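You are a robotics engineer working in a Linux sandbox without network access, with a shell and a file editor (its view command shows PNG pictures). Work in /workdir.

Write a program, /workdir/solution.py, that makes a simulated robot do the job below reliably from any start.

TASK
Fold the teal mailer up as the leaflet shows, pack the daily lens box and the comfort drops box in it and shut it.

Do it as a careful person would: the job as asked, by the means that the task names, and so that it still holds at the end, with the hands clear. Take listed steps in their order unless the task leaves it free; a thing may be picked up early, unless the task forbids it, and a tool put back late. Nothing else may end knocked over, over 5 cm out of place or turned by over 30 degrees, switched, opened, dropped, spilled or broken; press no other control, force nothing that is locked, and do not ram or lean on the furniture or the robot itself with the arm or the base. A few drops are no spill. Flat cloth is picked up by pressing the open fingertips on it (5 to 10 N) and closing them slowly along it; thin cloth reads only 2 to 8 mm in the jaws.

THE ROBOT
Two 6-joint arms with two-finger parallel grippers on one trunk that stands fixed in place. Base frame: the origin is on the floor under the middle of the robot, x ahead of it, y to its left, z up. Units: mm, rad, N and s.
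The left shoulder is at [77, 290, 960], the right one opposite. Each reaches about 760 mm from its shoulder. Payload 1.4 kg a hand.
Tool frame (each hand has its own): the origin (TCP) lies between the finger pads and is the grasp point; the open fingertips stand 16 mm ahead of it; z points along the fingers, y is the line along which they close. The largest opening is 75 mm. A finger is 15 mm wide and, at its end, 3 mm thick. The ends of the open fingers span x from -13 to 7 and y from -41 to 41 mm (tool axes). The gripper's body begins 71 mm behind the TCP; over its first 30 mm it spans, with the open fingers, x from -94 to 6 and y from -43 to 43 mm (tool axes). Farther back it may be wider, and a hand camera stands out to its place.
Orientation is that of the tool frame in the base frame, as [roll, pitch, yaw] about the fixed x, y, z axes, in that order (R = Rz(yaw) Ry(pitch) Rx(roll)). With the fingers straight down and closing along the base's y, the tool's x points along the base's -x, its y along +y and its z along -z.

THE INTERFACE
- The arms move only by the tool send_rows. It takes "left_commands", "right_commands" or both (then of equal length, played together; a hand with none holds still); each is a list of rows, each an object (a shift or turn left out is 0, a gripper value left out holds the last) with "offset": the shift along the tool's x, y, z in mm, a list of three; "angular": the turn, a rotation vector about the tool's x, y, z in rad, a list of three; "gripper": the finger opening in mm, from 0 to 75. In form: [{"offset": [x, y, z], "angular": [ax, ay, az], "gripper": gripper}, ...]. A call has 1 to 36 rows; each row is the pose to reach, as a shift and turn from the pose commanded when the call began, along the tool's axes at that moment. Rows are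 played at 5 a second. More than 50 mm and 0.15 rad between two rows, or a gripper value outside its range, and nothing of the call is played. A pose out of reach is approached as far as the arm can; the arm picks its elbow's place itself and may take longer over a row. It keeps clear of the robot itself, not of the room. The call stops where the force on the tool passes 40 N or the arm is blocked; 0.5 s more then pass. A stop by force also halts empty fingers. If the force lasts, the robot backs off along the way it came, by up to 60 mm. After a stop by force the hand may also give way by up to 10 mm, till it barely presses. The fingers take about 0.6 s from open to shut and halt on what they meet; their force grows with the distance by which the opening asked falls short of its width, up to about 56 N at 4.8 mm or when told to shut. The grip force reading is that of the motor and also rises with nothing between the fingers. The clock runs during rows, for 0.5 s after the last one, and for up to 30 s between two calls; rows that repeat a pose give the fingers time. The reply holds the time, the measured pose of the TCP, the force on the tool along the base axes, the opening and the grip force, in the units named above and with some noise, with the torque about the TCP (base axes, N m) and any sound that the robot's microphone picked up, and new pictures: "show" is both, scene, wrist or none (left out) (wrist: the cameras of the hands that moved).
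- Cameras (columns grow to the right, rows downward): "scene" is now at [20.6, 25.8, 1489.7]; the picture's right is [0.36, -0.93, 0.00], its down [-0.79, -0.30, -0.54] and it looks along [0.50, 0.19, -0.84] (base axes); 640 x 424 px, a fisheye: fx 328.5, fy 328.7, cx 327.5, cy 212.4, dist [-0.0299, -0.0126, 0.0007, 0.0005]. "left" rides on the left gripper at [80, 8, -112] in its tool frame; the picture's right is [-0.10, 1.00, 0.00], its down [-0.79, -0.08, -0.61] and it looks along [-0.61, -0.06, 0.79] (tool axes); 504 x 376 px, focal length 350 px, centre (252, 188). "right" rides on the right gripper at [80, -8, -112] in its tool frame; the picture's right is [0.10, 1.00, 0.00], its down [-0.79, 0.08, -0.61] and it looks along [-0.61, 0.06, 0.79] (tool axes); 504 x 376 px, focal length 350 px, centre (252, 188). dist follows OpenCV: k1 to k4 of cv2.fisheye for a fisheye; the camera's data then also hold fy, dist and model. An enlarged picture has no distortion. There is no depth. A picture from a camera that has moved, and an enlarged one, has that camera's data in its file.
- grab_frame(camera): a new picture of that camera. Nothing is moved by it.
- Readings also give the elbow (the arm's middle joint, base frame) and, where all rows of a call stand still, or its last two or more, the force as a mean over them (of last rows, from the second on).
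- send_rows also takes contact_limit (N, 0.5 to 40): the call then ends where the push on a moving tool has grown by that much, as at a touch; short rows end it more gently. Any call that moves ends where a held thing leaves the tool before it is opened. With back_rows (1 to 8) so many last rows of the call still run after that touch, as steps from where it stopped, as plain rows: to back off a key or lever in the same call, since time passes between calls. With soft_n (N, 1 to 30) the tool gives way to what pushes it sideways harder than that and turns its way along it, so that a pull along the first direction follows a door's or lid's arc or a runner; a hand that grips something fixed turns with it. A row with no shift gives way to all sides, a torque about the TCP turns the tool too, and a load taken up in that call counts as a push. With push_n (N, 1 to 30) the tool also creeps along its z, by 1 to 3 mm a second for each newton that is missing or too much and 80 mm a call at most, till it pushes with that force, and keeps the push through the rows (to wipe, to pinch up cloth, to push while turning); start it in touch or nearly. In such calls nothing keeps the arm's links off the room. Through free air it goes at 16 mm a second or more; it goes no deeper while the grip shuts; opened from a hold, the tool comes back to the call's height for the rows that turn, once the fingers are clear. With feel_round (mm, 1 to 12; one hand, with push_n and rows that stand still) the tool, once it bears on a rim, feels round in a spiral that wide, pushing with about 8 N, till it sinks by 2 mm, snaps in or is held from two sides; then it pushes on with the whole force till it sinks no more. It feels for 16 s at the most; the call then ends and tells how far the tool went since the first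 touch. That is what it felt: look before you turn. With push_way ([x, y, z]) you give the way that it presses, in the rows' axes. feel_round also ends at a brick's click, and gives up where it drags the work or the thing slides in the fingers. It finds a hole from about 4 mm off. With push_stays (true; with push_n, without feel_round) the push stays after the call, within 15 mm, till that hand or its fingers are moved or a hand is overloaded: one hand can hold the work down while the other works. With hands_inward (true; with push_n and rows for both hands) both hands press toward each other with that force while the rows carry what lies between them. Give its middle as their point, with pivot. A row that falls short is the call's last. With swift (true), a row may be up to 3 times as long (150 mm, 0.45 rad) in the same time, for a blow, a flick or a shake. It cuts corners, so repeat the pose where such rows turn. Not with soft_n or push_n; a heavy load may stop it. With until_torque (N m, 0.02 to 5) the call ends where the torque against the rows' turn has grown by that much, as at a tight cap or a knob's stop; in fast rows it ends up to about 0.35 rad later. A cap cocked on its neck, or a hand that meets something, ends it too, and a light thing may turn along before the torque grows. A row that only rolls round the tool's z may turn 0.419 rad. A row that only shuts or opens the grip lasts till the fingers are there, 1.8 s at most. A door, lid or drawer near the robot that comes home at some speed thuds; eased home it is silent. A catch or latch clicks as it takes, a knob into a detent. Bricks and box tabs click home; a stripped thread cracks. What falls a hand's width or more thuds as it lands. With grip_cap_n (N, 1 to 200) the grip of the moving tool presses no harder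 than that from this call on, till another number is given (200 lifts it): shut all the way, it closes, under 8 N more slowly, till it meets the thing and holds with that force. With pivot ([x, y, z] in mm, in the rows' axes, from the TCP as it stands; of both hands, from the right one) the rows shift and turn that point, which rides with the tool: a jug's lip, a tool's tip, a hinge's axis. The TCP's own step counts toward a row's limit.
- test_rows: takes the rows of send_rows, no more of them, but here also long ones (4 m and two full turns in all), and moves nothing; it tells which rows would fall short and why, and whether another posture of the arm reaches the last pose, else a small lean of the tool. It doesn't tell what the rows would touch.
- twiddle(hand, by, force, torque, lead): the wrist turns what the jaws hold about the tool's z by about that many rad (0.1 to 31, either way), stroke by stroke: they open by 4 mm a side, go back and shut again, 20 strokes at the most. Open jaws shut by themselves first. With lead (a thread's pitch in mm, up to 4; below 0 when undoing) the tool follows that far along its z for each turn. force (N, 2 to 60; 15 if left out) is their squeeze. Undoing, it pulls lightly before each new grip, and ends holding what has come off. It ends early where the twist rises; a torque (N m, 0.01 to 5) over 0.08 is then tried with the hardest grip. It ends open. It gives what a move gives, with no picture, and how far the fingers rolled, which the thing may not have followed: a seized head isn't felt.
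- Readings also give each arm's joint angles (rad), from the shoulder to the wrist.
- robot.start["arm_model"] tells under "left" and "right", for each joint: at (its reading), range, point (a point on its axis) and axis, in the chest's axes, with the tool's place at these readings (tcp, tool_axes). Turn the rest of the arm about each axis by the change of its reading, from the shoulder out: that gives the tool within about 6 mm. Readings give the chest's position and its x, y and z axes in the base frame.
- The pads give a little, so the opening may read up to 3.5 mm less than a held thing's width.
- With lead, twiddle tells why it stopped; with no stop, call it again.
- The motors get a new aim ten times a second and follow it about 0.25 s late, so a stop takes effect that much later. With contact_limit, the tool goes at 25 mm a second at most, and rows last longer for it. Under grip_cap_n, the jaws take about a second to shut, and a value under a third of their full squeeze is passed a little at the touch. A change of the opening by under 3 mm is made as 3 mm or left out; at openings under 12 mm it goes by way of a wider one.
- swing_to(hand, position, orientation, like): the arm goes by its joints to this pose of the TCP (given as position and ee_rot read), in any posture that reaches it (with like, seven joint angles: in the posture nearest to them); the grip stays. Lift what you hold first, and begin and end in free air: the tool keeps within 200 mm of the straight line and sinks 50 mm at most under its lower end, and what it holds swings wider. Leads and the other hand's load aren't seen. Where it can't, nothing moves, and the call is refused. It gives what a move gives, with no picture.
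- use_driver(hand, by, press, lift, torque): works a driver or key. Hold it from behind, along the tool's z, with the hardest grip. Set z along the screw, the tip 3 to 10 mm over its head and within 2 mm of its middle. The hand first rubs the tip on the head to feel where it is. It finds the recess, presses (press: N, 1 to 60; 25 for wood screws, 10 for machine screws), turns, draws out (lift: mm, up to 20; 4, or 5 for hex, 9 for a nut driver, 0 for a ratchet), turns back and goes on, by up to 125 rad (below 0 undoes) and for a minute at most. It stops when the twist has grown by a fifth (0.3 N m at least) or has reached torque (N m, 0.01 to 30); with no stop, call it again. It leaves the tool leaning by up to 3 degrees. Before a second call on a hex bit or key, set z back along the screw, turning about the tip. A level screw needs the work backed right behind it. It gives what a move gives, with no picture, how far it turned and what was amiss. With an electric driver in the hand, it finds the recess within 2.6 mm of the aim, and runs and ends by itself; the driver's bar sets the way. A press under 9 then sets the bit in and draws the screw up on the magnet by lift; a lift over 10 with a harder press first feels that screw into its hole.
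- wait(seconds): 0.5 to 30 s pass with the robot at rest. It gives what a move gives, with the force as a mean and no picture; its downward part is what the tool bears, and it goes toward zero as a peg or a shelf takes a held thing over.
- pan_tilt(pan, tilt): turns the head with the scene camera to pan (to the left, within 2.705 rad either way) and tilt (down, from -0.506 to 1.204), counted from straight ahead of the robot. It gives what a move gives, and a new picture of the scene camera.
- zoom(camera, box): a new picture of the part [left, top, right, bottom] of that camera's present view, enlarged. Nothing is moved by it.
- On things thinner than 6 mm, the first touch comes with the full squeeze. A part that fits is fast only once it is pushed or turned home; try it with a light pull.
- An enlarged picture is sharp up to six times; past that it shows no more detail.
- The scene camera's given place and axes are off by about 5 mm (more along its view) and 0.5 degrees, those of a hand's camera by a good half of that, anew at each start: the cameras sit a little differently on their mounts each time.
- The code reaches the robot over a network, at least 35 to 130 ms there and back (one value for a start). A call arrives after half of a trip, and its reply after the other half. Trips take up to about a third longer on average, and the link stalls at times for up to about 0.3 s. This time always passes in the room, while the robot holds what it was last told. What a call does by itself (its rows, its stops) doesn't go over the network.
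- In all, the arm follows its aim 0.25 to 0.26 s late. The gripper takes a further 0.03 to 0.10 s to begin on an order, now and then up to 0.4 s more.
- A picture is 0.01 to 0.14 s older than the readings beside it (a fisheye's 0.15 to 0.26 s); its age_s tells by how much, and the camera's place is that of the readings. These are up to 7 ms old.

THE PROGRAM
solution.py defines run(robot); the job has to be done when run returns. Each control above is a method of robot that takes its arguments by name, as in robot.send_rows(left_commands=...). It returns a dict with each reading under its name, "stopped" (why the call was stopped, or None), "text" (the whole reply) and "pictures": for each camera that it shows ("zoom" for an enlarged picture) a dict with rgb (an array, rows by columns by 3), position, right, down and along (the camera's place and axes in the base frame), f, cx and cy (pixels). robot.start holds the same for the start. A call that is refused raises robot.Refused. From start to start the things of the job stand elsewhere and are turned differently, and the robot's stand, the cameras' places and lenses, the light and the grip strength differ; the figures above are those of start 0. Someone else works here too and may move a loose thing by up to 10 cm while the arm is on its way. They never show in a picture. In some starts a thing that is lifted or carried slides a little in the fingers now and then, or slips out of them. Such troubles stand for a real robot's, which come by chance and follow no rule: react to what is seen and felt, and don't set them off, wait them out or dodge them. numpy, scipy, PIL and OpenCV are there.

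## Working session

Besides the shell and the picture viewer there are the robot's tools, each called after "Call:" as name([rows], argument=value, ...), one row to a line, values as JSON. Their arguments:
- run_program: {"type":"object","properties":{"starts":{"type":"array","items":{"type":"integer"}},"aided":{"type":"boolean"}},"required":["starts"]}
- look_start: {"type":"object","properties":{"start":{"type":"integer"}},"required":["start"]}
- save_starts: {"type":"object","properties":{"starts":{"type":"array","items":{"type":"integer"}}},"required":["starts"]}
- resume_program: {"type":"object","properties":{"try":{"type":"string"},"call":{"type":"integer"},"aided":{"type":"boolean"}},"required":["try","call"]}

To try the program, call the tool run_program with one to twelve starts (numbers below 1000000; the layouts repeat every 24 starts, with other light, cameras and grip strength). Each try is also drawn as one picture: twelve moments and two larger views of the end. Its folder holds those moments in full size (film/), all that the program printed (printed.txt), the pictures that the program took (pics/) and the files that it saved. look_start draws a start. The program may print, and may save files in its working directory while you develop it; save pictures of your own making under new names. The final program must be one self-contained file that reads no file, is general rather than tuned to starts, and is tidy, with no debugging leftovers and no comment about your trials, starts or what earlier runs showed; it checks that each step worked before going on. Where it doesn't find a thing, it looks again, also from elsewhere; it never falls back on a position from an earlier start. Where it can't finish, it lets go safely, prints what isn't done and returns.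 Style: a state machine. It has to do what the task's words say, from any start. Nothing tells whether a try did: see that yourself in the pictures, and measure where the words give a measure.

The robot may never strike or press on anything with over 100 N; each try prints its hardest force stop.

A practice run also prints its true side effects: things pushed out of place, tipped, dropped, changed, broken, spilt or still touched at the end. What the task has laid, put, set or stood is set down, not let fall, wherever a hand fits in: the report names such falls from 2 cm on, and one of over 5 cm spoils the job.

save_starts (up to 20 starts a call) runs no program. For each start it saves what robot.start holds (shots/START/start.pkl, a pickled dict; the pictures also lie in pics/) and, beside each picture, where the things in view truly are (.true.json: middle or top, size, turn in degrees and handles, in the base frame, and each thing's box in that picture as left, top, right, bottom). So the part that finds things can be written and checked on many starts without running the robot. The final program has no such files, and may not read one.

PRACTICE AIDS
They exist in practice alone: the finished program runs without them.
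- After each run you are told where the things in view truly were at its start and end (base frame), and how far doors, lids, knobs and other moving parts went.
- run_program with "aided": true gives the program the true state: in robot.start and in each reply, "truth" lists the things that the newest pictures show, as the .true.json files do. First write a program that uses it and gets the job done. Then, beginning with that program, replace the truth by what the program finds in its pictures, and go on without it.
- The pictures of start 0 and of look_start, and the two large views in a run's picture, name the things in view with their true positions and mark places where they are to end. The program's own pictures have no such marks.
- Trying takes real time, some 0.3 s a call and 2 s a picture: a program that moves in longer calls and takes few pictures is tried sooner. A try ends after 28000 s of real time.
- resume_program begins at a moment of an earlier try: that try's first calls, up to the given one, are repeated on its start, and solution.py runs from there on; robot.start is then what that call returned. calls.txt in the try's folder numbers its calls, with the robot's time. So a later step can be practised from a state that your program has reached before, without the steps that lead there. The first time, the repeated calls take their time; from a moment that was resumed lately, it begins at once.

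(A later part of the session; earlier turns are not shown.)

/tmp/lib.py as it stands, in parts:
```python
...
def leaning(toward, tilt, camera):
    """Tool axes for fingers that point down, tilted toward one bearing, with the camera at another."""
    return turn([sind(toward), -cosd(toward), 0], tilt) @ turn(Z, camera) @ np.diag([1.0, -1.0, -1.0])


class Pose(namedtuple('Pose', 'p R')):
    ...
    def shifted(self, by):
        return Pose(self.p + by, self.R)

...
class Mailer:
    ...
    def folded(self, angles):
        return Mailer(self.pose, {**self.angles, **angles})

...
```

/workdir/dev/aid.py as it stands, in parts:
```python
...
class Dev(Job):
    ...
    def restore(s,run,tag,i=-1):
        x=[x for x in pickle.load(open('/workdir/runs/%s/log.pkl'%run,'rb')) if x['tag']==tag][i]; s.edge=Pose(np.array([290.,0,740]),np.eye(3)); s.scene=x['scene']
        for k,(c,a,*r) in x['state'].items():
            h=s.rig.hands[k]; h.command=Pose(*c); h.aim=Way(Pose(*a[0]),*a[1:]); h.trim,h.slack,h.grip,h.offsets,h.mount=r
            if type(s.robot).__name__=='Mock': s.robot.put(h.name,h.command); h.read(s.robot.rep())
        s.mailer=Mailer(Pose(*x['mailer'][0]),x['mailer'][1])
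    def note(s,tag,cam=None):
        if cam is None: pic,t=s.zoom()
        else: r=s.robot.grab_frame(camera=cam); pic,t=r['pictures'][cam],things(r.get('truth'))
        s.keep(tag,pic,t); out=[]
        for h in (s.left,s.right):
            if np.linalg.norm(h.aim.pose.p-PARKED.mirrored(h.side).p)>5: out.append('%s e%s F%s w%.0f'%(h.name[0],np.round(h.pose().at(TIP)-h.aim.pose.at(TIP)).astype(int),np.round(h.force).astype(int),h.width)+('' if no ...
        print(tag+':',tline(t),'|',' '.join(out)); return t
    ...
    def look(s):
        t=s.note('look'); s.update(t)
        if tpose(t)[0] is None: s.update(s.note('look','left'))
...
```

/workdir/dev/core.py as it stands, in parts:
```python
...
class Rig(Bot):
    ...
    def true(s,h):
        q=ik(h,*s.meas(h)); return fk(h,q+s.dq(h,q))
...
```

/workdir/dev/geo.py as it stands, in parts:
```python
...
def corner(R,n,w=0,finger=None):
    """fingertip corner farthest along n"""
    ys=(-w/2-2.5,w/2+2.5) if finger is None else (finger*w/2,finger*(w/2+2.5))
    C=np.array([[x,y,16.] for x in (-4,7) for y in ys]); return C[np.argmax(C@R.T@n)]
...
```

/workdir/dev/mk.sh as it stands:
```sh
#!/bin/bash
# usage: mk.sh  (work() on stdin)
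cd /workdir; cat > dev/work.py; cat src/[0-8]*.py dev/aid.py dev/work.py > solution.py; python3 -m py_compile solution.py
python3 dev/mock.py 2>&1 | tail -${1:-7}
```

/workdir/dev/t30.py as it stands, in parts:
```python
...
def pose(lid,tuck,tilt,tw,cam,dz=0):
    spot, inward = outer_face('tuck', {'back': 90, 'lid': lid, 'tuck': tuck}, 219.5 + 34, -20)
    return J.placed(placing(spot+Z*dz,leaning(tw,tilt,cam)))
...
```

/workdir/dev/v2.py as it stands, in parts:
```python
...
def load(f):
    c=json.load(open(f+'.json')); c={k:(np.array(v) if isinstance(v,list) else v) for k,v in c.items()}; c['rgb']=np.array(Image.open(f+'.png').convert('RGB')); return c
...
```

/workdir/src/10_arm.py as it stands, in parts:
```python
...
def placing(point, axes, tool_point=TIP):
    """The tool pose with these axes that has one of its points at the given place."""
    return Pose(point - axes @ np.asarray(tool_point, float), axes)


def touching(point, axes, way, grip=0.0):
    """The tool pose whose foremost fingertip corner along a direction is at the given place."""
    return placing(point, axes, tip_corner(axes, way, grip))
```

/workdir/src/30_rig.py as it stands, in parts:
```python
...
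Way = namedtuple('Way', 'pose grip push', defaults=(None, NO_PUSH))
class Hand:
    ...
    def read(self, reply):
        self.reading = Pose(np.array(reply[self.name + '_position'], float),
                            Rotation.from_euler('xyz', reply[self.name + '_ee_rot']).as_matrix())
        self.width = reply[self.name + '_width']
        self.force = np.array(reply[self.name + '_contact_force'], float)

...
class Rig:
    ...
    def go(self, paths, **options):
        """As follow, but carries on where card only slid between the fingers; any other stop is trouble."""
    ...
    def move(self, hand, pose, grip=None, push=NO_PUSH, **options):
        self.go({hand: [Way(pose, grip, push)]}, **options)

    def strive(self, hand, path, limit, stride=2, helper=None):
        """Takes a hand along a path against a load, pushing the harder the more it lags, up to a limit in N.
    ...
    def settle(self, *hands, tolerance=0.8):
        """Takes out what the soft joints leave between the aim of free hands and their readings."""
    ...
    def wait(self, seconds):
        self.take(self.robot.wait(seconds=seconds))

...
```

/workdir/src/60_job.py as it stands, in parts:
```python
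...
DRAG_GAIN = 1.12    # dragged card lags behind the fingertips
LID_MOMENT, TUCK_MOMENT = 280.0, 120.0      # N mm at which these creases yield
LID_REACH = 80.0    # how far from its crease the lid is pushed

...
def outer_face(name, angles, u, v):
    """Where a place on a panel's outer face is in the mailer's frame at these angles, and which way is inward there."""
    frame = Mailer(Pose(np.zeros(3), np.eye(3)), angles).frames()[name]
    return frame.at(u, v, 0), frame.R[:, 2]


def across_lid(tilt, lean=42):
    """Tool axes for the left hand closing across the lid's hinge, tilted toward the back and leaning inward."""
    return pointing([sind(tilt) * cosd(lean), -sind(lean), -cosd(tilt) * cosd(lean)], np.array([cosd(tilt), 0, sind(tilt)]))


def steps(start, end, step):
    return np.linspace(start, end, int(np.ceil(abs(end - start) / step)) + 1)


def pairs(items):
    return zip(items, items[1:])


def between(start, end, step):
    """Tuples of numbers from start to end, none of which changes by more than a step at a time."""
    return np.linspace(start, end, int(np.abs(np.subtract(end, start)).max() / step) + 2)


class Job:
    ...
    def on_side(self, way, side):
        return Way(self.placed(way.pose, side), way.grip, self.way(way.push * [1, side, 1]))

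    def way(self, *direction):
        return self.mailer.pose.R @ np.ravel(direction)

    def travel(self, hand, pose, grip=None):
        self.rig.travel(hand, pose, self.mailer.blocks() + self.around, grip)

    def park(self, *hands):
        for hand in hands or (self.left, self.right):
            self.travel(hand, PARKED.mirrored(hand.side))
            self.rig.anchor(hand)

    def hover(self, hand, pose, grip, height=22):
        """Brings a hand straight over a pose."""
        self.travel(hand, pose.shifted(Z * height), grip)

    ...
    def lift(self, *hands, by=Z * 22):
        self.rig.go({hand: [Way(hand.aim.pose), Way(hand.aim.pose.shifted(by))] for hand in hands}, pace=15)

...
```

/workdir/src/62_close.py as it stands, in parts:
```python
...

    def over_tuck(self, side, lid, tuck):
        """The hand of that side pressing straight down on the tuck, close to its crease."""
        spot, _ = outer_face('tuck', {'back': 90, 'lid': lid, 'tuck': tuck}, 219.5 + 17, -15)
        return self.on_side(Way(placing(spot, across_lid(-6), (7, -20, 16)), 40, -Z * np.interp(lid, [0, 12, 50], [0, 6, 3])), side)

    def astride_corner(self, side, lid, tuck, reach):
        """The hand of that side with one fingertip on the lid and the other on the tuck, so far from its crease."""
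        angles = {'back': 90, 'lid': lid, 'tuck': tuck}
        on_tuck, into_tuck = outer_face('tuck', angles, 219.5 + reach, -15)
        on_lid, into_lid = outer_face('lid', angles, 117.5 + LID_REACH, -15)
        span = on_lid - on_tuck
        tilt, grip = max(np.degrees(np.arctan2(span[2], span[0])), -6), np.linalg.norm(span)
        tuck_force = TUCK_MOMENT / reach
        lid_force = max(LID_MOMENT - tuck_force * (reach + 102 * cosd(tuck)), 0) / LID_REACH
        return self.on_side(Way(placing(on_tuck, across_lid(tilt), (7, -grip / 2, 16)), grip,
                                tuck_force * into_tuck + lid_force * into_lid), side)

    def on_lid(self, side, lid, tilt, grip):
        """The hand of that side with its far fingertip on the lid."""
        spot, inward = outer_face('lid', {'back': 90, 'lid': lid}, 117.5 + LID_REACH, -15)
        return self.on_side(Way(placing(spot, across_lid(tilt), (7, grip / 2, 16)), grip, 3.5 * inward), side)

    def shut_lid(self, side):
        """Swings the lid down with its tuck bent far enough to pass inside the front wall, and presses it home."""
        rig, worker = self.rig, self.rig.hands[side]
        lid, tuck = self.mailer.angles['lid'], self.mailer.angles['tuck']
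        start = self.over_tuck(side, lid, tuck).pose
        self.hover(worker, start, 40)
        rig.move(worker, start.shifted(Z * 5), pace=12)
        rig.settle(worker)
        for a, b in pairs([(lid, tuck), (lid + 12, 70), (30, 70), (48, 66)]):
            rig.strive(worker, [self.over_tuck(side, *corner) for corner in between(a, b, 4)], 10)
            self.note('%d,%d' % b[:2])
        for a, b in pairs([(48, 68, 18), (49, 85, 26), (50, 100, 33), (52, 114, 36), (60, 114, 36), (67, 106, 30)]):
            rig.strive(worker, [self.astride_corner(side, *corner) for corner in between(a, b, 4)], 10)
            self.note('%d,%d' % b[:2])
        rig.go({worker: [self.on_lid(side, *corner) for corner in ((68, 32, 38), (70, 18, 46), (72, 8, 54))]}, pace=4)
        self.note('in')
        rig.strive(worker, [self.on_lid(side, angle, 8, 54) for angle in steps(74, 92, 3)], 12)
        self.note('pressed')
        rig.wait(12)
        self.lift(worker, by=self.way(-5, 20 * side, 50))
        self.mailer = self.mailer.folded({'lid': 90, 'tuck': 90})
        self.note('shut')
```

View /workdir/runs/050_start0/sheet.png

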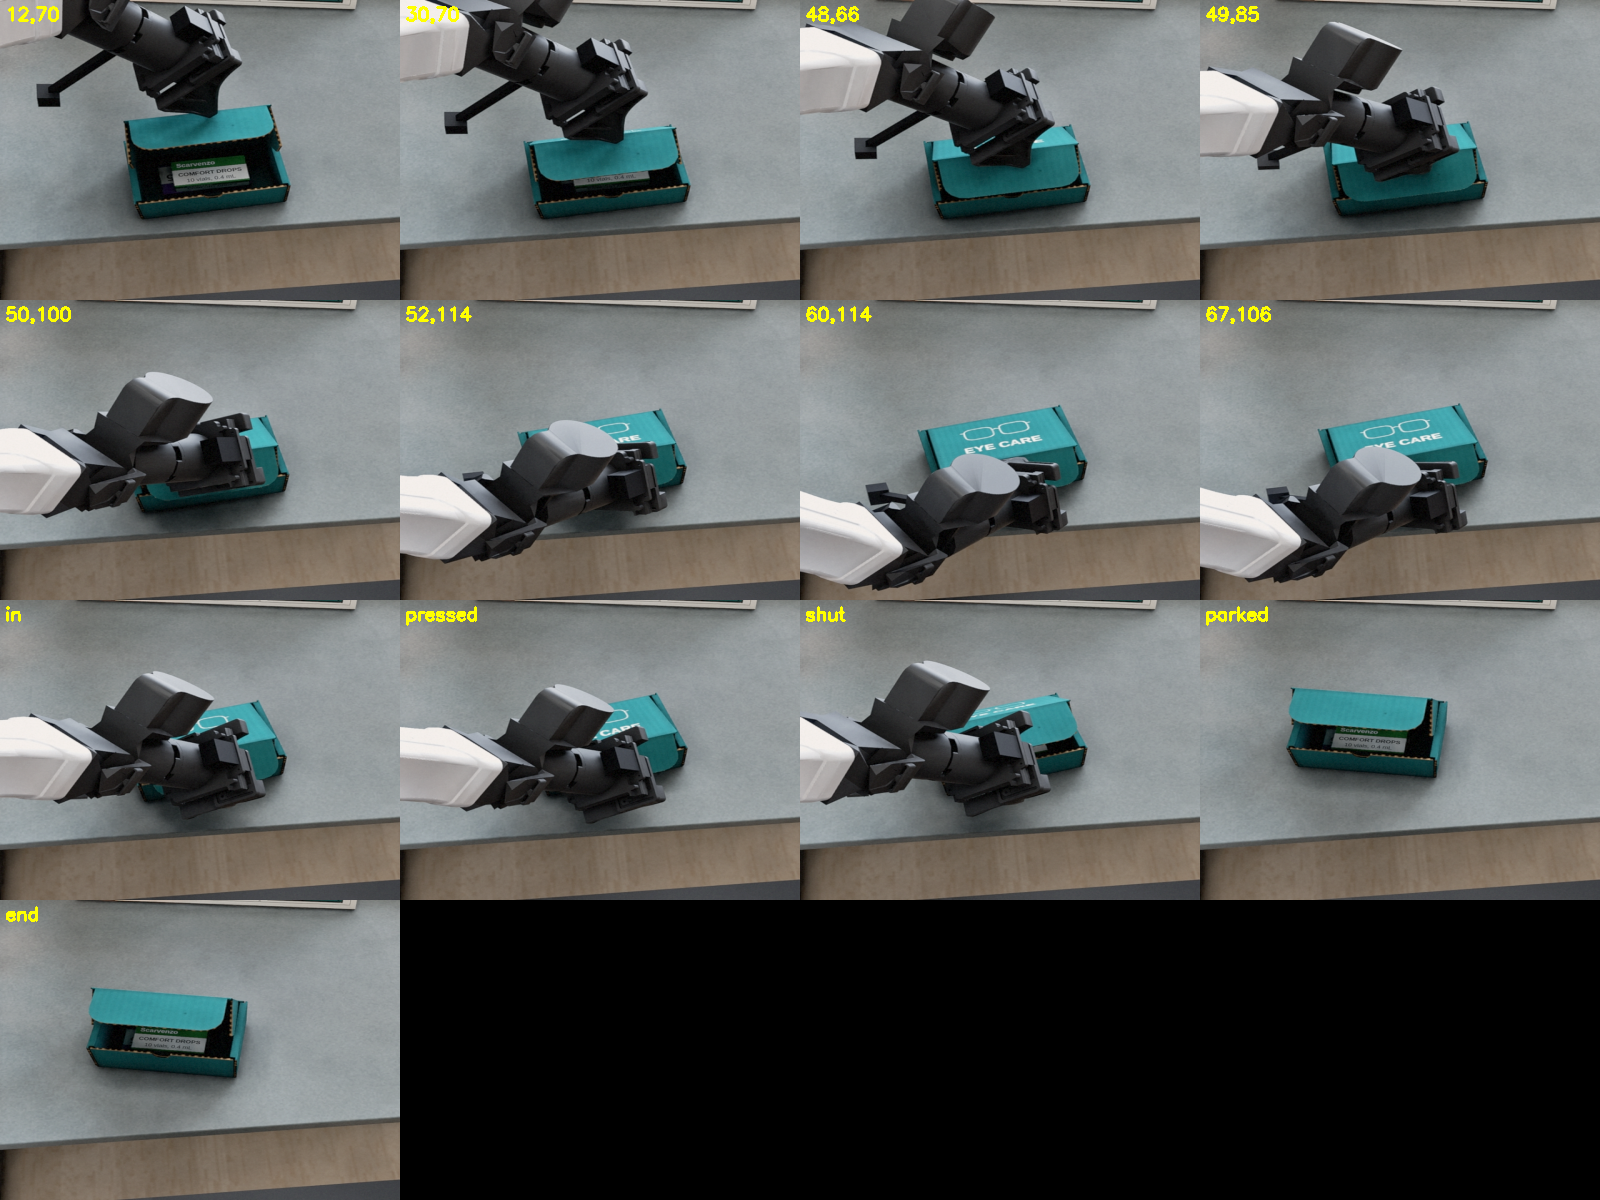

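```bash
cd /workdir; python3 - <<'E'
s=open('src/62_close.py').read()
i=s.index("    def over_tuck(")
s=s[:i]+'''    def astride_corner(self, side, lid, tuck, reach):
        """The hand of that side with one fingertip on the tuck, so far from its crease, and the other on or over the lid."""
        angles = {'back': 90, 'lid': lid, 'tuck': tuck}
        on_tuck, on_lid = outer_face('tuck', angles, 219.5 + reach, -15)[0], outer_face('lid', angles, 117.5 + LID_REACH, -15)[0]
        span = on_lid - on_tuck
        tilt, grip = max(np.degrees(np.arctan2(span[2], span[0])), -6), np.linalg.norm(span)
        push = np.array([np.interp(lid, [30, 60], [-0.5, 1.5]), 0, -3.5]) * np.clip((lid - self.mailer.angles['lid']) / 12, 0, 1)
        return self.on_side(Way(placing(on_tuck, across_lid(tilt), (7, -grip / 2, 16)), grip, push), side)

    def on_lid(self, side, lid, tilt, grip):
        """The hand of that side with its far fingertip on the lid."""
        spot, inward = outer_face('lid', {'back': 90, 'lid': lid}, 117.5 + LID_REACH, -15)
        return self.on_side(Way(placing(spot, across_lid(tilt), (7, grip / 2, 16)), grip, 3 * inward), side)

    def behind_back_wall(self, side, push=0.0):
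        """The hand of that side with its fingertips behind the back wall."""
        return self.on_side(Way(touching(np.array([55.5, 15, 50]), leaning(-97, 68, 180), -X), 0, -X * push), side)

    def shut_lid(self, side):
        """Swings the lid down with its tuck bent far enough to pass inside the front wall, and presses it home."""
        rig, worker, helper = self.rig, self.rig.hands[side], self.rig.hands[-side]
        lid, tuck = self.mailer.angles['lid'], self.mailer.angles['tuck']
        stop = self.behind_back_wall(-side).pose
        self.travel(helper, stop.shifted(self.way(25, -40 * side, 10)), 0)
        rig.go({helper: [Way(stop.shifted(self.way(8, 0, 0))), Way(stop.shifted(self.way(1, 0, 0)))]}, pace=12)
        start = self.astride_corner(side, lid, tuck, 25)
        self.hover(worker, start.pose, start.grip)
        rig.move(worker, start.pose.shifted(Z * 5), pace=12)
        rig.settle(worker, helper)
        for a, b in pairs([(lid, tuck, 25), (lid + 14, 68, 25), (26, 66, 28), (34, 68, 37), (38, 92, 37), (43, 112, 37),
                           (58, 114, 36), (67, 106, 30)]):
            corners = between(a, b, 4)
            rig.strive(worker, [self.astride_corner(side, *corner) for corner in corners], 8,
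                       helper=[self.behind_back_wall(-side, np.interp(corner[0], [43, 58], [0, 1])) for corner in corners])
            self.note('%d,%d' % b[:2])
        rig.go({worker: [self.on_lid(side, *corner) for corner in ((68, 32, 38), (70, 18, 46), (72, 8, 54))],
                helper: [Way(stop)]}, pace=4)
        self.note('in')
        rig.strive(worker, [self.on_lid(side, angle, 8, 54) for angle in steps(74, 92, 3)], 12)
        self.note('pressed')
        rig.wait(12)
        self.lift(worker, by=self.way(-10, 30 * side, 110))
        self.lift(helper, by=self.way(25, -40 * side, 10))
        self.mailer = self.mailer.folded({'lid': 90, 'tuck': 90})
        self.note('shut')
'''
open('src/62_close.py','w').write(s)
s=open('src/60_job.py').read()
s=s.replace('''LID_MOMENT, TUCK_MOMENT = 280.0, 120.0      # N mm at which these creases yield
''','')
open('src/60_job.py','w').write(s)
E
dev/mk.sh <<'E'
QUIET=['ear','wall']; DIGITS=1
def work(d):
    d.restore('048_start0','ready'); d.half=70
    d.mailer.angles['lid']=0
    d.shut_lid(1); d.look(); d.park(); d.note('parked'); d.rig.wait(30); d.note('end')
E
```

```text
mock ok 106 calls 51 s; cpu 1.0
```

Call:
resume_program(try="048_start0", call=914, aided=true)

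```text
start 0: the program ran to its end; ended at 956 s after 125 calls; force stops 0; side effects: none; picture: runs/051_start0/film.png
truly, at the start (base frame, mm): teal mailer middle [461.0, -58.0, 741.0], turned -86.0 degrees; daily lens box middle [450.0, 282.0, 750.0], turned 140.0 degrees; teal mailer inside top [465.0, -57.0, 743.0], turned -86.0 degrees; comfort drops box middle [468.0, -362.0, 749.0], turned -164.0 degrees; teal mailer left front ear middle [370.0, 45.0, 741.0], turned to -0.0 degrees (shut 90.0, open 0.0); teal mailer left inner wall middle [448.0, 131.0, 741.0], turned to 0.0 degrees (shut 90.0, open 0.0); teal mailer left wall top middle [450.0, 97.0, 741.0], turned to 0.0 degrees (shut 90.0, open 0.0); teal mailer left outer wall middle [453.0, 62.0, 741.0], turned to -0.0 degrees (shut 90.0, open 0.0); teal mailer front wall middle [376.0, -63.0, 741.0], turned to 0.0 degrees (shut 90.0, open 0.0); teal mailer left back ear middle [537.0, 56.0, 741.0], turned to 0.0 degrees (shut 90.0, open 0.0); mailing box middle [617.0, -518.0, 770.0], turned 155.0 degrees; teal mailer back wall middle [546.0, -52.0, 741.0], turned to -0.0 degrees (shut 90.0, open 0.0); teal mailer right front ear middle [384.0, -172.0, 741.0], turned to -0.0 degrees (shut 90.0, open 0.0); teal mailer left lid wing middle [623.0, 53.0, 741.0], turned to 0.0 degrees (shut 90.0, open 0.0); teal mailer right inner wall middle [473.0, -246.0, 741.0], turned to 0.0 degrees (shut 90.0, open 0.0); teal mailer right outer wall middle [469.0, -177.0, 741.0], turned to -0.0 degrees (shut 90.0, open 0.0)
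truly, at the end (base frame, mm): teal mailer middle [379.0, -11.0, 741.0], turned -85.0 degrees; teal mailer right wall top middle [386.0, -96.0, 805.0], turned to 81.0 degrees (shut 90.0, open 0.0); teal mailer right front ear middle [355.0, -98.0, 772.0], turned to 89.5 degrees (shut 90.0, open 0.0); teal mailer right outer wall middle [386.0, -99.0, 773.0], turned to 89.6 degrees (shut 90.0, open 0.0); teal mailer left wall top middle [372.0, 74.0, 805.0], turned to 81.1 degrees (shut 90.0, open 0.0); teal mailer right inner wall middle [385.0, -92.0, 775.0], turned to 98.3 degrees (shut 90.0, open 0.0); teal mailer right lid wing middle [386.0, -88.0, 779.0], turned to 89.1 degrees (shut 90.0, open 0.0); teal mailer left outer wall middle [371.0, 78.0, 773.0], turned to 89.6 degrees (shut 90.0, open 0.0); teal mailer left front ear middle [341.0, 72.0, 772.0], turned to 89.5 degrees (shut 90.0, open 0.0); teal mailer left inner wall middle [372.0, 70.0, 775.0], turned to 98.2 degrees (shut 90.0, open 0.0); teal mailer left lid wing middle [374.0, 67.0, 779.0], turned to 89.1 degrees (shut 90.0, open 0.0); mailing box middle [617.0, -518.0, 770.0], turned 155.0 degrees; orange t-shirt middle [652.0, 387.0, 768.0], its own corners (two of the hem, then the upper outer ends) [[589.0, 405.0, 742.0], [618.0, 318.0, 742.0], [648.0, 291.0, 741.0], [608.0, 469.0, 741.0]], the middle of its top edge [752.0, 366.0, 742.0], 20% lying open; teal mailer lid middle [379.0, -11.0, 802.0], turned to 91.5 degrees (shut 90.0, open 0.0); teal mailer front wall middle [325.0, -15.0, 773.0], turned to 89.4 degrees (shut 90.0, open 0.0); teal mailer tuck flap middle [328.0, -15.0, 772.0], turned to 88.1 degrees (shut 90.0, open 0.0)
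truly, parts that move: teal mailer left front ear turns from 90 (shut) to 0 (open) degrees: -0 at the start, -0 to 89.5 on the way, 89.5 at the end; teal mailer left inner wall turns from 90 (shut) to 0 (open) degrees: 0 at the start, 0 to 98.2 on the way, 98.2 at the end; teal mailer left wall top turns from 90 (shut) to 0 (open) degrees: 0 at the start, 0 to 81.1 on the way, 81.1 at the end; teal mailer left outer wall turns from 90 (shut) to 0 (open) degrees: -0 at the start, -0 to 89.6 on the way, 89.6 at the end; teal mailer front wall turns from 90 (shut) to 0 (open) degrees: 0 at the start, 0 to 90.1 on the way, 89.4 at the end; teal mailer left back ear turns from 90 (shut) to 0 (open) degrees: 0 at the start, 0 to 0 on the way, 0 at the end; teal mailer back wall turns from 90 (shut) to 0 (open) degrees: -0 at the start, -0 to 91.2 on the way, 91 at the end; teal mailer right front ear turns from 90 (shut) to 0 (open) degrees: -0 at the start, -0 to 89.5 on the way, 89.5 at the end
14,68: M(377,-10,741) y4 t0 Lw=84.4 Rw=85.1 lid=13.6 tuck=67.9 | l e[ 0  2 -1] F[1 1 1] w40 P[ 0 -2 -3] r e[2 0 1] F[-2  0  0] w0 P[ 0 -1  1]
26,66: M(377,-10,741) y4 t0 Lw=84.5 Rw=85.1 lid=23.8 tuck=69.7 | l e[-1  1  0] F[-1  2  1] w43 P[-1 -2 -4] r e[ 0  0 -1] F[-3  0  0] w0 P[0 0 0]
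34,68: M(377,-10,741) y4 t0 Lw=86.0 Rw=86.0 lid=28.5 tuck=79.3 | l e[ 0  3 -2] F[0 1 0] w52 P[-1 -1 -3] r e[ 0  0 -1] F[ 3  0 -2] w0 P[0 0 0]
38,92: M(379,-11,741) y5 t0 Lw=87.7 Rw=87.7 lid=38.0 tuck=91.2 | l e[-1  0 -1] F[-1  0  2] w44 P[ 1 -1 -3] r e[ 0  0 -1] F[ 6  0 -2] w0 P[0 0 0]
43,112: M(380,-13,741) y6 t0 Lw=88.0 Rw=88.0 lid=44.0 tuck=114.5 | l e[3 0 1] F[ 0 -2  2] w38 P[ 2  0 -1] r e[ 1  0 -1] F[ 4  0 -1] w0 P[-1  0  0]
58,114: M(381,-12,741) y5 t0 Lw=88.4 Rw=88.4 lid=60.0 tuck=115.4 | l e[ 1  2 -2] F[-2  0  2] w36 P[0 2 1] r e[0 1 1] F[-3  0  2] w0 P[-1  0  0]
STOP stopped in row 2 (left hand): the held thing left the tool; the comman
67,106: M(380,-10,741) y5 t0 Lw=88.6 Rw=88.6 lid=69.9 tuck=105.5 | l e[-1  4 -4] F[-1  1 -1] w34 P[ 1  0 -1] r e[0 0 0] F[0 1 1] w0 P[-1 -1  0]
in: M(379,-11,741) y5 t0 Lw=88.7 Rw=88.7 lid=71.6 tuck=103.3 | l e[ 3  1 -1] F[-1  2  2] w54 P[-1  0 -3] r e[0 0 0] F[-3  0  1] w0
pressed: M(379,-11,741) y5 t0 Lw=89.1 Rw=89.1 lid=91.5 tuck=88.1 | l e[ 0  2 -2] F[-3  2  1] w53 P[ 0 -1 -2] r e[0 1 0] F[ 3 -1  0] w0
shut: M(379,-11,741) y5 t0 Lw=89.1 Rw=89.1 lid=91.5 tuck=88.1 | l e[ 1  2 -1] F[ 0 -1 -2] w53 r e[0 1 1] F[-6  0  1] w0
look: M(379,-11,741) y5 t0 Lw=89.1 Rw=89.1 lid=91.5 tuck=88.1 | l e[ 1  2 -1] F[ 0 -1 -2] w53 r e[0 1 1] F[-6  0  1] w0
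parked: M(379,-11,741) y5 t0 Lw=89.1 Rw=89.1 | 
end: M(379,-11,741) y5 t0 Lw=89.1 Rw=89.1 |
```

View /workdir/runs/051_start0/sheet.png

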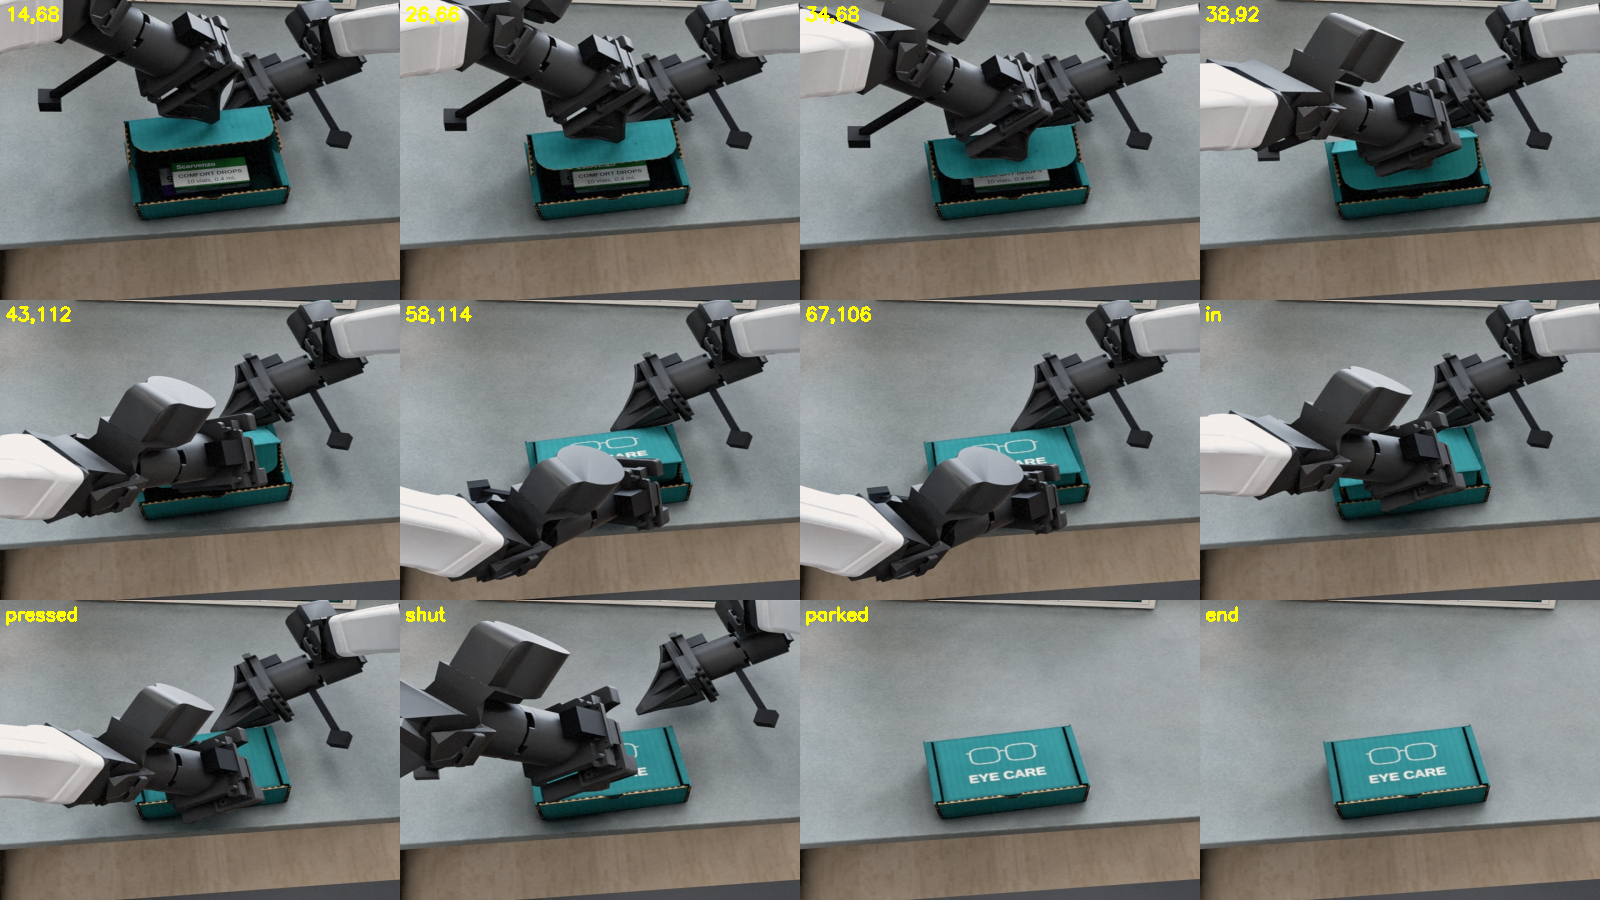

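```bash
cd /workdir; cat dev/vis0.py; cat dev/t5.py; cat dev/t6.py
```

```text
TH=3.0
def arc(cu,cv,r,a0,a1,n=6): return [(cu+r*np.cos(a),cv+r*np.sin(a)) for a in np.radians(np.linspace(a0,a1,n))]
def flat_outline():
    half=[arc(-116,0,11,0,90)+[(-116,85)], [(-114.5,85),(-113,110),(-98,134),(-60,134),(-56.5,130)],
          [(-54.5,136),(-54.5,151)],[(-51,151),(-47.5,217.5),(-38,217.5)],[(-16,217.5),(16,217.5)],[(38,217.5),(47.5,217.5),(51,151)],[(54.5,151),(54.5,136)],
          [(56.5,130),(60,134),(98,134),(113,110),(114.5,92)],
          [(120,88),(123,97),(129,106),(140,116),(161,130),(194,130),(212,77)],[(219.5,72)]+arc(255.5,52,20,90,0)+[(275.5,0)]]
    for u0,u1 in ((17,39),(-39,-17)): half.append([(u0,79),(u1,79),(u1,83.5),(u0,83.5),(u0,79)])
    P=[];N=[];ID=[];k=0
    for line in half:
        for a,c in zip(line,line[1:]):
            a,c=np.array(a,float),np.array(c,float); L=np.linalg.norm(c-a); d=(c-a)/L; n=max(1,int(L/4))
            for t in (np.arange(n)+0.5)/n:
                x=a+(c-a)*t
                for s in (1,-1): P.append([x[0],s*x[1],TH]); N.append([-d[1],s*d[0],0]); ID.append(k)
            k+=1
    return np.array(P),np.array(N),np.array(ID)
def tealness(rgb):
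    f=rgb.astype(np.float32); return np.minimum(f[...,1],f[...,2]+12)-f[...,0]
def cam_of(pic): return np.array(pic['position'],float), Rot.from_matrix(np.column_stack([pic['right'],pic['down'],pic['along']])).as_matrix()
def proj(pic,c,R,P):
    d=(P-c)@R; z=np.maximum(d[...,2],1)
    return np.stack([pic['cx']+pic['f']*d[...,0]/z,pic['cy']+pic['f']*d[...,1]/z],-1)
def fit_flat(pic,o,M,mask=None,debug=False,ranges=(30,20,12,6,4,3)):
    P0,N0,ID=flat_outline(); P=o+P0@M.T; N=N0@M.T
    c0,R0=cam_of(pic); x=np.zeros(6); t=cv2.GaussianBlur(tealness(pic['rgb']),(0,0),0.7); H,Wd=t.shape
    lvl=np.percentile(t,90)
    pose=lambda x:(c0+x[:3],rv(x[3:]/200)@R0)
    for rng in ranges:
        c,R=pose(x); uv=proj(pic,c,R,P); tv=proj(pic,c,R,P+np.cross(N,M[:,2]))-uv; n=np.stack([tv[:,1],-tv[:,0]],1); n/=np.linalg.norm(n,axis=1)[:,None]+1e-9
        n*=np.sign(((proj(pic,c,R,P+N)-uv)*n).sum(1))[:,None]
        s=np.arange(-rng-1,rng+1.1,0.5); q=(uv[:,None]+s[None,:,None]*n[:,None]).astype(np.float32)
        prof=cv2.remap(t,q[...,0],q[...,1],cv2.INTER_LINEAR,borderMode=cv2.BORDER_REPLICATE)
        g=prof[:,:-4]-prof[:,4:]; sg=s[2:-2]
        if mask is not None: g=g*(cv2.remap(mask,q[...,0],q[...,1],cv2.INTER_NEAREST)[:,2:-2]==0)
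        k=np.clip(np.argmax(g*(1-0.3*np.abs(sg)/rng),1),1,len(sg)-2); i=np.arange(len(k)); a,m,d=g[i,k-1],g[i,k],g[i,k+1]
        off=sg[k]+0.5*np.clip(0.5*(a-d)/np.minimum(a-2*m+d,-1e-3),-1,1)
        ok=(m>0.2*lvl)&(uv[:,0]>2)&(uv[:,0]<Wd-3)&(uv[:,1]>2)&(uv[:,1]<H-3)&((P-c)@R[:,2]>20)
        tgt=uv+off[:,None]*n
        for it in range(4):
            res=lambda x:((proj(pic,*pose(x),P[ok])-tgt[ok])*n[ok]).sum(1)
            r=res(x); J=np.stack([(res(x+1e-3*e)-r)/1e-3 for e in np.eye(6)],1); sc=max(0.6,rng/5); w=1/(1+(r/sc)**2)/sc**2
            pr=np.eye(6)/10**2; Hs=J.T@(w[:,None]*J)+pr; x=x-np.linalg.solve(Hs,J.T@(w*r)+pr@x)
    r=res(x); c,R=pose(x)
    mmpx=np.abs(((proj(pic,c,R,P+N)-proj(pic,c,R,P))*n).sum(1))[ok]
    return dict(c=c,R=R,x=x,n=int((np.abs(r)<1.5).sum()),rms=float(np.median(np.abs(r))) if len(r) else 9,uv=proj(pic,c,R,P),ok=ok,r=r,ID=ID[ok],rmm=-r/mmpx,cov=np.linalg.inv(Hs),tgt=tgt[ok])
def finger_mask(pic):
    f=pic['rgb'].astype(np.float32); dark=((f.max(2)<110)&(tealness(pic['rgb'])<15)).astype(np.uint8)
    dark=cv2.morphologyEx(dark,cv2.MORPH_OPEN,np.ones((5,5),np.uint8)); return cv2.dilate(dark,np.ones((9,9),np.uint8))
for f in ('lib0','kin','vis0'): exec(open(f'dev/{f}.py').read())
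from scipy.optimize import least_squares
np.set_printoptions(precision=1)
out=pickle.load(open('dev/cal0.pkl','rb'))
D=[d for d in out if d['h']=='right' and d['tag']=='free' and d['fit']['n']>100 and d is not out[31]]
def gravt(h,q):
    pts,R=chain(h,q); tau=np.zeros(6)
    # point masses: upper arm, forearm, wrist, hand
    def U(q):
        pts,R=chain(h,q); return 9.81e-3*(1.4*(pts[0][2]+pts[1][2])/2+1.0*(pts[1][2]+pts[2][2])/2+0.47*pts[2][2]+0.4*pts[3][2]+0.6*(pts[4]+R@[-40,0,-90])[2])
    return np.array([(U(q+1e-5*e)-U(q))/1e-5 for e in np.eye(6)])
for d in D:
    d['qm']=ik(d['h'],*d['meas']); d['qc']=ik(d['h'],*d['cmd']); d['g']=gravt(d['h'],d['qm'])
    c0,R0=cam_of(d['pic']); p,R=d['meas']; d['mount']=(R.T@(c0-p),R.T@R0)
def model(x,d,use):
    dq=x[:6]/1000+use[0]*x[6:12]*d['g']/1000+use[1]*x[12:18]*np.tanh((d['qm']-d['qc'])/0.003)/1000+use[2]*x[27:33]*np.tanh(d['g']/0.05)/1000+use[3]*x[33:39]*(d['qm']-d['qc'])/10
    p,R=fk(d['h'],d['qm']+dq); c=p+R@(d['mount'][0]+x[18:21]); Rc=R@rv(x[21:24]/1000)@d['mount'][1]
    Rz=rv([0,0,x[26]/1000]); c=d['o']+Rz@(c-d['o'])+[x[24],x[25],0]; Rc=Rz@Rc
    f=d['fit']; tipc=d['mount'][1].T@(np.array([1.5,0,16])-d['mount'][0])
    return np.r_[c+Rc@tipc-f['c']-f['R']@tipc,200*logR(Rc@f['R'].T)]
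pri=np.r_[[30]*6,[10]*6,[10]*6,[3]*3,[6]*3,0.5,0.5,8,[10]*6,[10]*6]
for use in ([0,0,0,0],[1,0,0,0],[1,1,0,0],[1,0,1,0],[1,0,0,1],[1,1,1,1]):
    r=least_squares(lambda x:np.r_[np.concatenate([model(x,d,use) for d in D]),0.5*x/pri],np.zeros(39))
    e=np.array([model(r.x,d,use) for d in D]); x=r.x
    print(use,'rms',np.sqrt((e**2).mean(0)).round(2)); print('  off',x[:6],'grav',x[6:12],'fric',x[12:18],'mount',x[18:24],x[24:27],'play',x[27:33],'lin',x[33:])
print(np.array([d['g'] for d in D]).round(2).T)
exec(open('dev/t5.py').read().split("for use in")[0].replace("d['h']=='right' and ","").replace(">100",">90"))
def allres(x):
    r=[]
    for d in D:
        k=0 if d['h']=='right' else 12; y=np.zeros(39); y[:6]=x[k:k+6]; y[18:24]=x[k+6:k+12]; y[24:27]=x[24:27]; y[6:12]=[0,-0.6,-2,-8,-5,0]
        r.append(model(y,d,[1,0,0,0]))
    return np.r_[np.concatenate(r),0.5*x/np.r_[np.tile(np.r_[[30]*6,[3]*3,[6]*3],2),0.5,0.5,8]]
r=least_squares(allres,np.zeros(27)); print(r.x.round(1).tolist(), np.sqrt((r.fun[:-27].reshape(-1,6)**2).mean(0)))
```

```bash
cd /workdir
mkdir -p backup && tar czf backup/src_051.tgz src dev/*.py dev/mk.sh
cat dev/mock.py; ls shots/0 shots/0/pics; python3 - <<'E'
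import pickle,json,glob,numpy as np,cv2
from PIL import Image
ims=[]
for k in range(12):
    s=pickle.load(open(f'/workdir/shots/{k}/start.pkl','rb'))
    p=s['pictures']['scene']; ims.append(cv2.resize(p['rgb'],(480,318),interpolation=cv2.INTER_AREA))
    t=json.load(open(glob.glob(f'/workdir/shots/{k}/pics/*scene*.true.json')[0])); t=t.get('things',t) if isinstance(t,dict) else t
    print(k,np.round(s['left_position']),np.round(s['right_position']),s.get('chest position'),s.get('head pan, tilt'),np.round(p['position']),[(x['name'][:6],x.get('centre'),x.get('yaw')) for x in t if x['name'] in('teal mailer','daily lens box','comfort drops box')])
Image.fromarray(np.vstack([np.hstack(ims[i:i+4]) for i in (0,4,8)])).save('/workdir/pics/all12.png')
print(s.keys())
E
```

```text
# dry run: kinematic robot; truth echoes the program's own belief (or dev.MOCK state)
import sys,pickle,numpy as np,copy,os,io,contextlib,time,json,glob
os.chdir('/tmp'); ns={}; exec(open('/workdir/solution.py').read(),ns)
from scipy.spatial.transform import Rotation as Rot
Pose=ns['Pose']
class Mock:
    Refused=RuntimeError; mock=1
    def __init__(s,n):
        s.start=pickle.load(open(f'/workdir/shots/{n}/start.pkl','rb')); s.st=copy.deepcopy(s.start); s.n=0; s.t=0
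        s.st['pictures']['zoom']=s.st['pictures']['left']; s.st['text']=''; s.trace=[]
    def rep(s): s.n+=1; s.st['clock']=round(s.t,1); return dict(s.st)
    def put(s,h,P): s.st[h+'_position']=list(P.p); s.st[h+'_ee_rot']=list(Rot.from_matrix(P.R).as_euler('xyz'))
    def send_rows(s,left_commands=None,right_commands=None,**kw):
        for h,rows in (('left',left_commands),('right',right_commands)):
            if not rows: continue
            assert len(rows)<=36; P=Q=Pose(np.array(s.st[h+'_position']),Rot.from_euler('xyz',s.st[h+'_ee_rot']).as_matrix())
            for r in rows:
                N=Pose(P.at(r['offset']),P.R@ns['rotation'](r['angular'])); d,a=Q.gap(N); assert d<=50 and a<=0.15,(d,a); Q=N
                assert 0<=r['gripper']<=75; s.st[h+'_width']=r['gripper']
            s.put(h,Q)
        B={sd:ns['arm_balls'](sd,ns['inverse'](sd,Pose(np.array(s.st[h+'_position']),Rot.from_euler('xyz',s.st[h+'_ee_rot']).as_matrix())),s.st[h+'_width']) for h,sd in (('left',1),('right',-1))}
        g=(np.linalg.norm(B[1][0][:,None]-B[-1][0],axis=2)-B[1][1][:,None]-B[-1][1]).min(); b=min((np.linalg.norm(np.maximum(abs(c-[40,0,880])-[112,405,13],0),axis=1)-r).min() for c,r in B.values())
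        if min(g,b)<10:
            f=[x for x in __import__('traceback').extract_stack() if x.filename=='<string>'][2]; W[f.name,f.lineno]=np.minimum(W.get((f.name,f.lineno),99),[round(g),round(b)])
        s.t+=0.5+0.2*len(left_commands or right_commands); return s.rep()
    def swing_to(s,hand,position,orientation,like=None): s.st[hand+'_position']=position; s.st[hand+'_ee_rot']=orientation; return s.rep()
    def __getattr__(s,k): return lambda **kw: s.rep()
W={}; m=Mock(0); D=ns['Dev']
def look(s):
    if s.mailer is None:
        o,y,a=ns.get('MOCK',((461,-58),4,{})); s.mailer=ns['Mailer'](Pose(np.array([*o,740.]),ns['turn'](ns['Z'],y)),a)
        for h in s.rig.hands.values():
            if a: m.put(h.name,h.order(ns['Way'](ns['PARKED'].mirrored(h.side)))); s.rig.take(m.rep()); h.forget()
D.look=look; D.update=lambda s,t:None
t=time.time()
with contextlib.redirect_stdout(io.StringIO()): ns['run'](m)
print('mock ok',m.n,'calls',round(m.t),'s; cpu',round(time.time()-t,1))
if W: print('tight (arms, body):',W)
shots/0:
pics
start.pkl

shots/0/pics:
000_left.json
000_left.png
000_left.true.json
000_right.json
000_right.png
000_right.true.json
000_scene.json
000_scene.png
000_scene.true.json
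0 [ 312.  118. 1003.] [ 302. -555.  954.] [0.0, -0.1, 960.0] [0.37, 1.002] [  21.   26. 1490.] [('teal m', [461.0, -58.0, 741.0], -86.0), ('daily ', [450.0, 282.0, 750.0], 140.0), ('comfor', [468.0, -362.0, 749.0], -164.0)]
1 [293. 406. 951.] [ 331. -215.  998.] [-0.0, 0.1, 960.0] [-0.368, 0.625] [  38.  -33. 1520.] [('teal m', [483.0, -112.0, 741.0], -118.0), ('daily ', [498.0, 208.0, 750.0], 85.0), ('comfor', [438.0, -487.0, 749.0], -11.0)]
2 [ 295.  160. 1000.] [ 264. -453.  978.] [0.1, -0.0, 960.2] [-0.354, 1.201] [   8.  -20. 1477.] [('teal m', [457.0, 23.0, 741.0], -94.0), ('daily ', [405.0, 359.0, 750.0], 152.0), ('comfor', [406.0, -357.0, 749.0], 90.0)]
3 [320.  97. 953.] [ 371. -212.  953.] [-0.0, 0.1, 960.2] [-0.075, 0.735] [  40.   -6. 1511.] [('teal m', [421.0, -84.0, 741.0], -86.0), ('daily ', [383.0, 257.0, 750.0], -1.0), ('comfor', [427.0, -413.0, 749.0], 107.0)]
4 [309. 131. 953.] [ 313. -119.  998.] [0.1, 0.1, 960.0] [0.497, 0.97] [  19.   35. 1492.] [('teal m', [429.0, -5.0, 741.0], -88.0), ('daily ', [433.0, 316.0, 750.0], 20.0), ('comfor', [380.0, -301.0, 749.0], 22.0)]
5 [301. 144. 981.] [ 314. -112.  953.] [-0.1, 0.1, 960.0] [-0.061, 1.201] [  11.   -3. 1477.] [('teal m', [431.0, 53.0, 741.0], -85.0), ('daily ', [380.0, 353.0, 750.0], 109.0), ('comfor', [424.0, -321.0, 749.0], -175.0)]
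6 [384. 200. 953.] [326. -74. 953.] [0.1, -0.1, 960.1] [0.054, 1.201] [  11.    3. 1477.] [('teal m', [476.0, 39.0, 741.0], -75.0), ('daily ', [433.0, 411.0, 750.0], 13.0), ('comfor', [473.0, -291.0, 749.0], -51.0)]
7 [310. 129. 953.] [ 255. -470.  983.] [0.1, 0.0, 960.0] [-0.312, 1.101] [  15.  -20. 1483.] [('teal m', [460.0, -26.0, 741.0], -102.0), ('daily ', [481.0, 321.0, 750.0], 100.0), ('comfor', [492.0, -336.0, 749.0], 144.0)]
8 [320. 104. 976.] [ 296. -156.  989.] [-0.1, -0.0, 960.0] [-0.236, 0.848] [  32.  -19. 1501.] [('teal m', [415.0, -24.0, 741.0], -80.0), ('daily ', [404.0, 331.0, 750.0], -46.0), ('comfor', [390.0, -366.0, 749.0], -41.0)]
9 [333. 214. 994.] [324. -85. 953.] [-0.2, -0.1, 960.0] [-0.278, 0.817] [  33.  -22. 1504.] [('teal m', [433.0, 83.0, 741.0], -88.0), ('daily ', [435.0, 349.0, 750.0], 10.0), ('comfor', [412.0, -283.0, 749.0], -123.0)]
10 [273.  27. 981.] [ 259. -590.  954.] [0.1, -0.1, 960.0] [0.154, 1.201] [  10.    9. 1477.] [('teal m', [473.0, -134.0, 741.0], -86.0), ('daily ', [481.0, 179.0, 750.0], -64.0), ('comfor', [479.0, -438.0, 749.0], -124.0)]
11 [ 211.  511. 1002.] [269. -58. 978.] [-0.1, 0.1, 960.0] [0.501, 0.824] [  26.   39. 1503.] [('teal m', [413.0, 138.0, 741.0], -85.0), ('daily ', [445.0, 401.0, 750.0], 125.0), ('comfor', [424.0, -233.0, 749.0], -119.0)]
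dict_keys(['stopped', 'text', 'clock', 'left_position', 'left_ee_rot', 'left_contact_force', 'left_moment', 'left_width', 'left_grasp_force', 'left_joint angles', 'left_elbow', 'right_position', 'right_ee_rot', 'right_contact_force', 'right_moment', 'right_width', 'right_grasp_force', 'right_joint angles', 'right_elbow', 'chest position', 'chest axes', 'head pan, tilt', 'pictures', 'arm_model'])
```

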